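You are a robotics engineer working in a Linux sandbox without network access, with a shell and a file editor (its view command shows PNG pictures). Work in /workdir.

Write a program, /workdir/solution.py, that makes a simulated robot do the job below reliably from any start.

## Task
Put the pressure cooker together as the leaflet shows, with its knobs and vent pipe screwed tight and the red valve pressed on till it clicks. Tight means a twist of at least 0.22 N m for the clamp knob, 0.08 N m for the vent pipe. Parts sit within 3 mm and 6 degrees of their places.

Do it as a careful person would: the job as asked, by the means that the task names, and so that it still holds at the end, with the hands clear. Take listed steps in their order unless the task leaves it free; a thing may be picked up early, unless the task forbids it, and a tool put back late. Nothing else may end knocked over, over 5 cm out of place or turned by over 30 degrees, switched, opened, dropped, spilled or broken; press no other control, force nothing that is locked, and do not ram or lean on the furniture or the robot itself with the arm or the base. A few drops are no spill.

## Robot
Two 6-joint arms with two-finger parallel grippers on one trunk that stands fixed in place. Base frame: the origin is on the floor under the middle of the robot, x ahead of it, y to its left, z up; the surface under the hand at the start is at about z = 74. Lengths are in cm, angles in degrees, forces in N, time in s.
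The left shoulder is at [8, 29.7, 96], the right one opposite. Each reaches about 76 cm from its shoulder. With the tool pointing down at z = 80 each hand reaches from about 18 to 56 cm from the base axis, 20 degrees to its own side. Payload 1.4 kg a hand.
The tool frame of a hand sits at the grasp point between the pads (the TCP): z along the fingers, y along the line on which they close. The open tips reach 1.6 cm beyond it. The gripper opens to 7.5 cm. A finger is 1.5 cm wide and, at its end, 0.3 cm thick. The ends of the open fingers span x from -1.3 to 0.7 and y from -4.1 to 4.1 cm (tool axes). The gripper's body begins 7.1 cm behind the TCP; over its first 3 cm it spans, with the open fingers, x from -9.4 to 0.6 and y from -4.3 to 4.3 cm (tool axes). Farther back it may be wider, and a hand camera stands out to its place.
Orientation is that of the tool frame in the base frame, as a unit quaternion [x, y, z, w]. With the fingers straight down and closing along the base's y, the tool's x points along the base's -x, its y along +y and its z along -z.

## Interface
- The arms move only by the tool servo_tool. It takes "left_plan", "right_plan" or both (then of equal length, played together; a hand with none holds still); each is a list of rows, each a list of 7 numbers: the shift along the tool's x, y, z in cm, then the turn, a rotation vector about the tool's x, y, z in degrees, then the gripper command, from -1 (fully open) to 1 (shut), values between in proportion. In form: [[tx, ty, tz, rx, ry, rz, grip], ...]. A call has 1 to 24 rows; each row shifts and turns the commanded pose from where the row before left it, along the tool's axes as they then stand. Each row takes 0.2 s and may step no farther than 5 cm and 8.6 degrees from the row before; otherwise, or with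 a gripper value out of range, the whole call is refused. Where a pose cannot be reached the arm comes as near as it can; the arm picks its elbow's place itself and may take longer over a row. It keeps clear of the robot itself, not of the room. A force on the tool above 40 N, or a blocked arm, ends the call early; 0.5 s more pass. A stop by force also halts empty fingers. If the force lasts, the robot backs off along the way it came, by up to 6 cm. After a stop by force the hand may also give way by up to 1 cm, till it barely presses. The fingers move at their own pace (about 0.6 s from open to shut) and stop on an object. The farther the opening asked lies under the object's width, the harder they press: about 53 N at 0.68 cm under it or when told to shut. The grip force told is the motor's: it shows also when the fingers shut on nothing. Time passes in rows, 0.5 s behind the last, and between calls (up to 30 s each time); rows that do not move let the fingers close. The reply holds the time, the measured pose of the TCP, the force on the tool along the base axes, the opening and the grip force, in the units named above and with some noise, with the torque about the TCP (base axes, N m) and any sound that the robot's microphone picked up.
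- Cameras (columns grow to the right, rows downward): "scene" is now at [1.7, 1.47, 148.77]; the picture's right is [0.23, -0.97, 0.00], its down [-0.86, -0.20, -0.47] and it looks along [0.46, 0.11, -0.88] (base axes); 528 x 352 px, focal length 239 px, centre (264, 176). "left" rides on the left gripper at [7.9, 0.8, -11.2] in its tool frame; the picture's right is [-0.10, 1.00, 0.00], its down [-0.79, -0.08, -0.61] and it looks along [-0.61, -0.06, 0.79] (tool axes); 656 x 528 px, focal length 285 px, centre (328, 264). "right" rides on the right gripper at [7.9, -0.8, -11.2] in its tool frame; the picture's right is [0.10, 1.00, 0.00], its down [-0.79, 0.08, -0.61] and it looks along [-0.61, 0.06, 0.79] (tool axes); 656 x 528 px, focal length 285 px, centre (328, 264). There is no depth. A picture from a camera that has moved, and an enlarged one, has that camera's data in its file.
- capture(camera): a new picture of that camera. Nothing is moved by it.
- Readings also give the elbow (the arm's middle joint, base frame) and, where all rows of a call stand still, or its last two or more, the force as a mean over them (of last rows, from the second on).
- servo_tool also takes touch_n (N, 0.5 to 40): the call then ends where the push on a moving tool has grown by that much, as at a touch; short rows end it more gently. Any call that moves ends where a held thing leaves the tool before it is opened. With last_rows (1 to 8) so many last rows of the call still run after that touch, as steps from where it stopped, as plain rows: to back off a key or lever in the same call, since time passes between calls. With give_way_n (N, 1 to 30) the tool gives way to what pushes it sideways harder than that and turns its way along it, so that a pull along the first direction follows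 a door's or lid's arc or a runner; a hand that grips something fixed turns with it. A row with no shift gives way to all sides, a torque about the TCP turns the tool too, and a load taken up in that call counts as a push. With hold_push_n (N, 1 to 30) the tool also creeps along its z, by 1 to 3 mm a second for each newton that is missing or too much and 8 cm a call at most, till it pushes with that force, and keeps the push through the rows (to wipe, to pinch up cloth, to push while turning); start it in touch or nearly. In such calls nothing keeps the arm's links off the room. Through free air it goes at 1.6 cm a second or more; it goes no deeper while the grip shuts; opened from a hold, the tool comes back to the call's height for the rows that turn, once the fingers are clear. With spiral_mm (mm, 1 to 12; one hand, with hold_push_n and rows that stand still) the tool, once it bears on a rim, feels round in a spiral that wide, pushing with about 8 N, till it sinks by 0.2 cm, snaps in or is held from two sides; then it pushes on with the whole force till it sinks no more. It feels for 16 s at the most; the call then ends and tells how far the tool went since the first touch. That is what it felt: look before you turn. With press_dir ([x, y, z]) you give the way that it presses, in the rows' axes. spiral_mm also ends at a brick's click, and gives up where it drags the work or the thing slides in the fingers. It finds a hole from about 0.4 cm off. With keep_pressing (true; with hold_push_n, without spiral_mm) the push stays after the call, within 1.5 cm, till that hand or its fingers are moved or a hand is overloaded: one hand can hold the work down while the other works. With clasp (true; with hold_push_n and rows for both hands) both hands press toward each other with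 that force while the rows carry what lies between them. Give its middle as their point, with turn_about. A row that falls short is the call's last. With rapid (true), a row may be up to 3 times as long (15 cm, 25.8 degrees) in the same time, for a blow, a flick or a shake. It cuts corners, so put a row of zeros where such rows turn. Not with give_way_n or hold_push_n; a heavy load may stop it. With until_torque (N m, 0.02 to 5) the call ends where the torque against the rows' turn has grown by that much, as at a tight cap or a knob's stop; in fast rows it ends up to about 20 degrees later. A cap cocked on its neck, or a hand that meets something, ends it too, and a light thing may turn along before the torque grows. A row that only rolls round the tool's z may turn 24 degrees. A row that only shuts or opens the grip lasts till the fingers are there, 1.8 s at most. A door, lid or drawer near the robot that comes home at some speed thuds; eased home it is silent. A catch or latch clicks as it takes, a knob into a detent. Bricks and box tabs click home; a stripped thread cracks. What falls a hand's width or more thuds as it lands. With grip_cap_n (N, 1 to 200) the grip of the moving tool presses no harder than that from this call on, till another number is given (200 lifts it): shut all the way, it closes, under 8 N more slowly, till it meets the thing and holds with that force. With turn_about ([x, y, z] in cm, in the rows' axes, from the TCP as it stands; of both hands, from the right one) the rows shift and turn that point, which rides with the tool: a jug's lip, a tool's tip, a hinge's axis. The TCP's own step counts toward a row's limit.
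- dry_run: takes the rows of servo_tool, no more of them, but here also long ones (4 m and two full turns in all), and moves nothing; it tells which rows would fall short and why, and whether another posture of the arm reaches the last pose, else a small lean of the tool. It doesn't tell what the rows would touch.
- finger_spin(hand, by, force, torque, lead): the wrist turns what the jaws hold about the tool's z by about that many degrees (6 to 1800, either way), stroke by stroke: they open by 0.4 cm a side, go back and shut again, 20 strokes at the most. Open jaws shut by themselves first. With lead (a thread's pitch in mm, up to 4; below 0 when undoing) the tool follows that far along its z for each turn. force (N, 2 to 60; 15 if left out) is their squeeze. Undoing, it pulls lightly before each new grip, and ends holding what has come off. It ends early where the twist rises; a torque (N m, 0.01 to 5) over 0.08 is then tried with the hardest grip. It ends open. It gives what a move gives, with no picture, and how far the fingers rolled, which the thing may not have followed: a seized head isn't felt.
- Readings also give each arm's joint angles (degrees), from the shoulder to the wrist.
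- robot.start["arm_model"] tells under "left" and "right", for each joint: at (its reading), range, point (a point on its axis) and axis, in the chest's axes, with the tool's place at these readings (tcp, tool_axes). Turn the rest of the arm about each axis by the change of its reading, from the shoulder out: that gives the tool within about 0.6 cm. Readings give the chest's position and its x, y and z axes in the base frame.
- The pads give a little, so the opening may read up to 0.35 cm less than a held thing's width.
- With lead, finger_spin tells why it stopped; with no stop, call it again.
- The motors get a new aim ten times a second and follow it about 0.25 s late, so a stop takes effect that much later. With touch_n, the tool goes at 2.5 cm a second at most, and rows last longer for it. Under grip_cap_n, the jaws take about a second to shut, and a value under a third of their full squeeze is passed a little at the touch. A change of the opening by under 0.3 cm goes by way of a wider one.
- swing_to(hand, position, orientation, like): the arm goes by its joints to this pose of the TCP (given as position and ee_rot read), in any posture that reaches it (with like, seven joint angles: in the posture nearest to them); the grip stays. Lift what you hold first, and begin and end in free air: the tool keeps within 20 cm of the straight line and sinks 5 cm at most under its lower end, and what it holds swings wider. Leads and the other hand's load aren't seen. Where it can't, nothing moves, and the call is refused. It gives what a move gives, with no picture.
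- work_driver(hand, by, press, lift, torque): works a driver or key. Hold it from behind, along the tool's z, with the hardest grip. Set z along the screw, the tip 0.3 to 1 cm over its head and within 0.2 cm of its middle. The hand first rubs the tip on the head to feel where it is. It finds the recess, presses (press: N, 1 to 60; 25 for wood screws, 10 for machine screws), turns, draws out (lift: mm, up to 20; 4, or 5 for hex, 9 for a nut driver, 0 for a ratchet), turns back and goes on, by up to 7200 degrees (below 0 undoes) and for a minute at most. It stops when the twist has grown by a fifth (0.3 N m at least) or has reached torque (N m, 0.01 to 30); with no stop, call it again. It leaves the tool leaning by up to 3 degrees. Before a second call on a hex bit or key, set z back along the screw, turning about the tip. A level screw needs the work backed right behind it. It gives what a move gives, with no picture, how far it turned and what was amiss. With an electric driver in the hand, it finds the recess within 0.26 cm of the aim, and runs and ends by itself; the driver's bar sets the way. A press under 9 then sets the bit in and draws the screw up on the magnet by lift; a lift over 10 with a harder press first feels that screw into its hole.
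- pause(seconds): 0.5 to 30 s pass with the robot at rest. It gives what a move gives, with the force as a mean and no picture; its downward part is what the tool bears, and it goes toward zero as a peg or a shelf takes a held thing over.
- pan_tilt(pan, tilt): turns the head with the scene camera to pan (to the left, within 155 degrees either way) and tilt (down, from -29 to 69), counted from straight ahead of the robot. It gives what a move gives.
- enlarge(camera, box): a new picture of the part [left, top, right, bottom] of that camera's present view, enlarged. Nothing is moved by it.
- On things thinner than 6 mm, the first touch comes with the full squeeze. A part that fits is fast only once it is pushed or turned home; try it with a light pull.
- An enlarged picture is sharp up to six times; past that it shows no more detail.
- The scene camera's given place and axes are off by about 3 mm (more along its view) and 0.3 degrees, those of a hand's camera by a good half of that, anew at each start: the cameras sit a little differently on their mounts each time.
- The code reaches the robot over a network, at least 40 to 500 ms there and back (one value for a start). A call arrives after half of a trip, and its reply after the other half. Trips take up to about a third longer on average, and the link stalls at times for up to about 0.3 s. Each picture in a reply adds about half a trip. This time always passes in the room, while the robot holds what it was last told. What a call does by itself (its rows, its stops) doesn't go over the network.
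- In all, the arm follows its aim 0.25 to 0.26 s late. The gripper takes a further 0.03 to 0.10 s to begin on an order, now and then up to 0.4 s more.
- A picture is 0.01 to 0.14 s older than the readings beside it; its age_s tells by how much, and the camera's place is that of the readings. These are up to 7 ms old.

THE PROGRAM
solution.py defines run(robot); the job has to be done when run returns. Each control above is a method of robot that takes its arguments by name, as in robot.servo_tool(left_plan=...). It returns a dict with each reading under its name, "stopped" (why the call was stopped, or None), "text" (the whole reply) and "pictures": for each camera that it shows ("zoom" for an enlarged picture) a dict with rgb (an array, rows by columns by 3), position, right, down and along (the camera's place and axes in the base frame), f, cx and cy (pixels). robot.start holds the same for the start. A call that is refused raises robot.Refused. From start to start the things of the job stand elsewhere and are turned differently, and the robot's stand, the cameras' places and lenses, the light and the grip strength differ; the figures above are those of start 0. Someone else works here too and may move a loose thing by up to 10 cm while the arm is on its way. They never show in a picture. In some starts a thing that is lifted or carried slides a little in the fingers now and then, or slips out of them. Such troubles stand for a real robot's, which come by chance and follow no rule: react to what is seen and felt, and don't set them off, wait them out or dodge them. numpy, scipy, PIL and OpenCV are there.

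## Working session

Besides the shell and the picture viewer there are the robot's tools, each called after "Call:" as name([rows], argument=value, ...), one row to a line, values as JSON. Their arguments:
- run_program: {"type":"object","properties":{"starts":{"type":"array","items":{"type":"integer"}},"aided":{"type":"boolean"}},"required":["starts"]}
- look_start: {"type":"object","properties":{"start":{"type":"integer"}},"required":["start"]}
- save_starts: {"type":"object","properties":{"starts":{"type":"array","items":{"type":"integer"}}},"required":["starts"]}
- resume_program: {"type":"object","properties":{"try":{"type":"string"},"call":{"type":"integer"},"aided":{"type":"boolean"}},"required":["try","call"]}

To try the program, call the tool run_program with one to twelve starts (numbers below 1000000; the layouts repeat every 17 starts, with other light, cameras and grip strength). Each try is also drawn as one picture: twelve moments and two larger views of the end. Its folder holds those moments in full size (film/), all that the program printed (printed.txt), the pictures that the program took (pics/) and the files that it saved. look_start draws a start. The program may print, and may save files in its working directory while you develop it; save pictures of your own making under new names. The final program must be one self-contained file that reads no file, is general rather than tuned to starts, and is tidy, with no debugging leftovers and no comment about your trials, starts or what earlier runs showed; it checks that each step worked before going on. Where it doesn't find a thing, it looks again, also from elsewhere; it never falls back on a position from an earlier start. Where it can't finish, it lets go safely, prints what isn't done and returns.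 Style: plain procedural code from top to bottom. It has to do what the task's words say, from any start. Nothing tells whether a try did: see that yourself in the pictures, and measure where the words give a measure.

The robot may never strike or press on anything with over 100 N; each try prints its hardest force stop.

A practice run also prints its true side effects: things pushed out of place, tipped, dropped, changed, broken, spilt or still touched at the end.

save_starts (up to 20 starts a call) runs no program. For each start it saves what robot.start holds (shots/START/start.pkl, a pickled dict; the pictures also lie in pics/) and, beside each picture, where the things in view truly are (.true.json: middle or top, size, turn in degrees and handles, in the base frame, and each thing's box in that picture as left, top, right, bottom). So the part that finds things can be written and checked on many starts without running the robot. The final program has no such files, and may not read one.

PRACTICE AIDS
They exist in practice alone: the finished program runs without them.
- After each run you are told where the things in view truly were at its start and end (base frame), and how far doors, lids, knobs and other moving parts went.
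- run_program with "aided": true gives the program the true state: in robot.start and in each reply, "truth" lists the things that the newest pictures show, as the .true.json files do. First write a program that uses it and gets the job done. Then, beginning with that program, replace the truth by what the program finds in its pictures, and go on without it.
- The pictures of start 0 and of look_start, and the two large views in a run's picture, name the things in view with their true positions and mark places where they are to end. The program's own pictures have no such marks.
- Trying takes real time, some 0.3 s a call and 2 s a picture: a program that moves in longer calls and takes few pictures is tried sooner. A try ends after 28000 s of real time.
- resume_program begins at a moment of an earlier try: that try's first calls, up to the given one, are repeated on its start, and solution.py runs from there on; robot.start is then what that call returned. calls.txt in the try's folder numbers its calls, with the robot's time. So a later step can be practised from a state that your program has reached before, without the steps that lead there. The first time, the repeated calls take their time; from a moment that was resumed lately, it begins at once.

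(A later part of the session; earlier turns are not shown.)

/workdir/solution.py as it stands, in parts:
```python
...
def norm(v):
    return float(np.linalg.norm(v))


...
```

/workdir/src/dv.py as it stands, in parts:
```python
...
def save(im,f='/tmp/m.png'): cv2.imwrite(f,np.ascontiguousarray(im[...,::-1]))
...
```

View /workdir/runs/038_start1034/film.png

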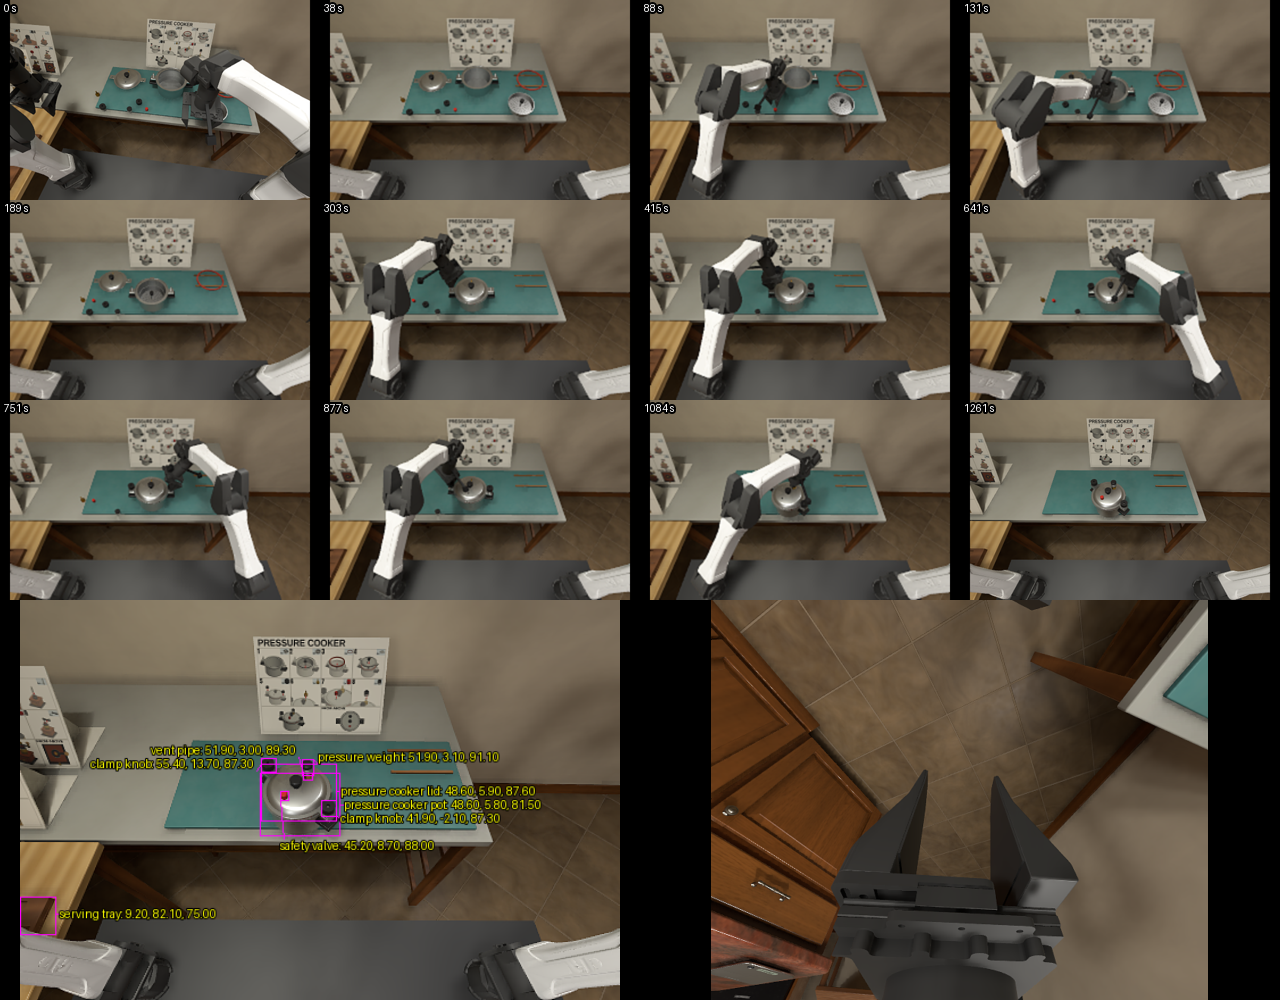

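```bash
cd /workdir && cat > exp/measure038.py <<'E'
import numpy as np,glob
from PIL import Image,ImageDraw
# start: pot(x,y,yaw) ring lid(x,y,z,yaw) weight knobA knobB vent valve
D={
1022:((48.4,7.6,-101),(48.4,7.7,85.1),(48.5,7.6,87.6,-101),(52.8,6.8,91.1),(46.4,-2.6,87.3),(50.4,17.8,87.3),(52.8,6.8,89.3),(44.2,8.5,88.1)),
1024:((48.2,6.8,-102),(48.1,6.7,85.1),(48.1,6.7,87.6,-102),(52.5,5.7,91.1),(46.1,-3.4,87.3),(50.3,16.9,87.3),(52.4,5.8,89.3),(43.8,7.7,88.1)),
1026:((48.0,9.3,-104),(48.1,9.4,85.1),(48.1,9.3,87.6,-104),(52.4,8.2,91.1),(45.6,-0.8,87.3),(50.5,19.4,87.3),(52.3,8.3,89.3),(43.8,10.4,88.2)),
1027:((52.3,3.8,-114),(52.4,3.7,85.1),(52.4,3.8,87.6,-114),(56.4,2.0,91.1),(48.1,-5.7,87.3),(56.5,13.3,87.3),(56.4,2.0,89.3),(48.4,5.6,88.1)),
1028:((44.7,3.9,-104),(44.7,3.8,85.1),(44.6,4.0,87.6,-104),(48.9,2.8,91.1),(42.1,-6.2,87.3),(47.2,14.0,87.3),(48.9,2.9,89.3),(40.3,5.1,88.1)),
1030:((46.6,4.5,-104),(46.5,4.5,85.1),(46.6,4.6,87.6,-105),(50.8,3.5,91.1),(44.0,-5.6,87.3),(49.1,14.6,87.3),(50.9,3.5,89.3),(42.3,5.7,88.1)),
1031:((47.7,8.7,-103),(47.7,8.6,85.1),(47.7,8.7,87.6,-103),(52.0,7.8,91.1),(45.4,-1.5,87.3),(50.1,18.8,87.3),(52.0,7.7,89.3),(43.4,9.7,88.1)),
1033:((48.9,7.0,-105),(48.8,7.1,85.1),(48.9,6.9,87.6,-106),(53.2,5.8,91.1),(46.1,-3.1,87.3),(51.6,17.0,87.3),(53.2,5.8,89.3),(44.7,8.1,88.1)),
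1034:((48.6,5.8,-130),(48.6,5.9,85.1),(48.6,5.9,87.6,-131),(51.9,3.1,91.1),(41.9,-2.1,87.3),(55.4,13.7,87.3),(51.9,3.0,89.3),(45.2,8.7,88.0)),
1035:((49.1,6.8,-106),(49.1,6.8,85.1),(49.1,6.9,87.6,-106),(53.4,5.7,91.1),(46.3,-3.2,87.3),(51.9,16.8,87.3),(53.4,5.7,89.3),(44.9,8.1,88.1)),
1036:((52.8,5.3,-118),(52.8,5.3,85.1),(52.8,5.3,87.6,-118),(56.7,3.2,91.1),(47.9,-3.9,87.3),(57.6,14.5,87.3),(56.7,3.2,89.3),(48.9,7.3,88.1))}
def at(o,yaw,x,y,z):
    a=np.radians(yaw+90); return np.array([o[0]+x*np.cos(a)-y*np.sin(a),o[1]+x*np.sin(a)+y*np.cos(a),z])
for s,(p,r,l,w,a,b,v,q) in D.items():
    e=dict(ring=r-at(p,p[2],0,0,85.1),lid=l[:3]-at(p,p[2],0,0,87.6),knobR=a-at(p,p[2],0,-10.38,87.3),knobL=b-at(p,p[2],0,10.38,87.3),vent=v-at(l,l[3],4.41,0,89.3),valve=q-at(l,l[3],-4.41,0,88.1),weight=w-at(v,0,0,0,91.1))
    print(s,' '.join(f'{k} {10*np.linalg.norm(x):.1f}' for k,x in e.items()),'mm; lid yaw',l[3]-p[2])
sheet=Image.new('RGB',(4*400,3*267))
for i,s in enumerate(D):
    f=sorted(glob.glob(f'/workdir/runs/038_start{s}/pics/*_zoom.png'),key=lambda n:int(n.split('/')[-1].split('_')[0]))[-1]
    im=Image.open(f).convert('RGB').resize((400,267)); ImageDraw.Draw(im).text((4,4),str(s),fill=(255,255,0)); sheet.paste(im,(i%4*400,i//4*267))
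sheet.save('/workdir/exp/end038.png')
E
python3 exp/measure038.py; cmp solution.py runs/038_start1036/solution.py && echo "solution.py is the file that ran"
```

```text
1022 ring 1.0 lid 1.0 knobR 0.2 knobL 0.2 vent 0.5 valve 0.7 weight 0.0 mm; lid yaw 0
1024 ring 1.4 lid 1.4 knobR 0.7 knobL 0.8 vent 0.2 valve 0.8 weight 1.4 mm; lid yaw 0
1026 ring 1.4 lid 1.0 knobR 1.1 knobL 0.3 vent 1.0 valve 1.1 weight 1.4 mm; lid yaw 0
1027 ring 1.4 lid 1.0 knobR 0.3 knobL 0.3 vent 0.3 valve 0.3 weight 0.0 mm; lid yaw 0
1028 ring 1.0 lid 1.4 knobR 0.9 knobL 0.3 vent 0.4 valve 0.4 weight 1.0 mm; lid yaw 0
1030 ring 1.0 lid 1.0 knobR 0.9 knobL 0.3 vent 0.6 valve 0.6 weight 1.0 mm; lid yaw -1
1031 ring 1.0 lid 0.0 knobR 0.9 knobL 0.7 vent 0.1 valve 0.1 weight 1.0 mm; lid yaw 0
1033 ring 1.4 lid 1.0 knobR 1.4 knobL 0.3 vent 1.3 valve 0.4 weight 0.0 mm; lid yaw -1
1034 ring 1.0 lid 1.0 knobR 0.6 knobL 1.4 vent 0.3 valve 1.5 weight 1.0 mm; lid yaw -1
1035 ring 0.0 lid 1.0 knobR 0.6 knobL 0.6 vent 0.6 valve 0.4 weight 0.0 mm; lid yaw 0
1036 ring 0.0 lid 0.0 knobR 0.4 knobL 0.8 vent 0.3 valve 0.7 weight 0.0 mm; lid yaw 0
solution.py is the file that ran
```

View /workdir/exp/end038.png

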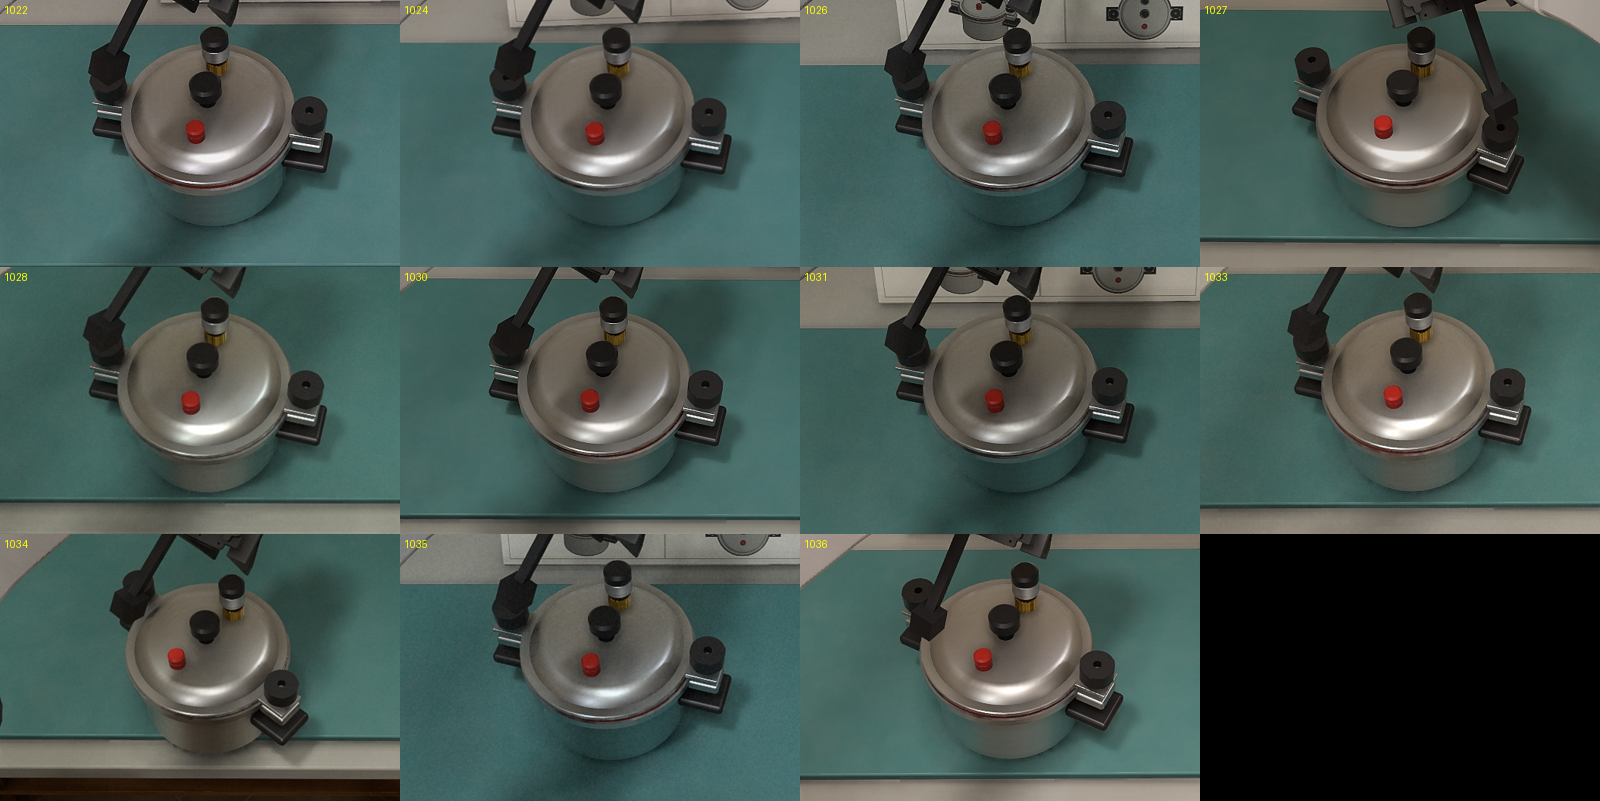

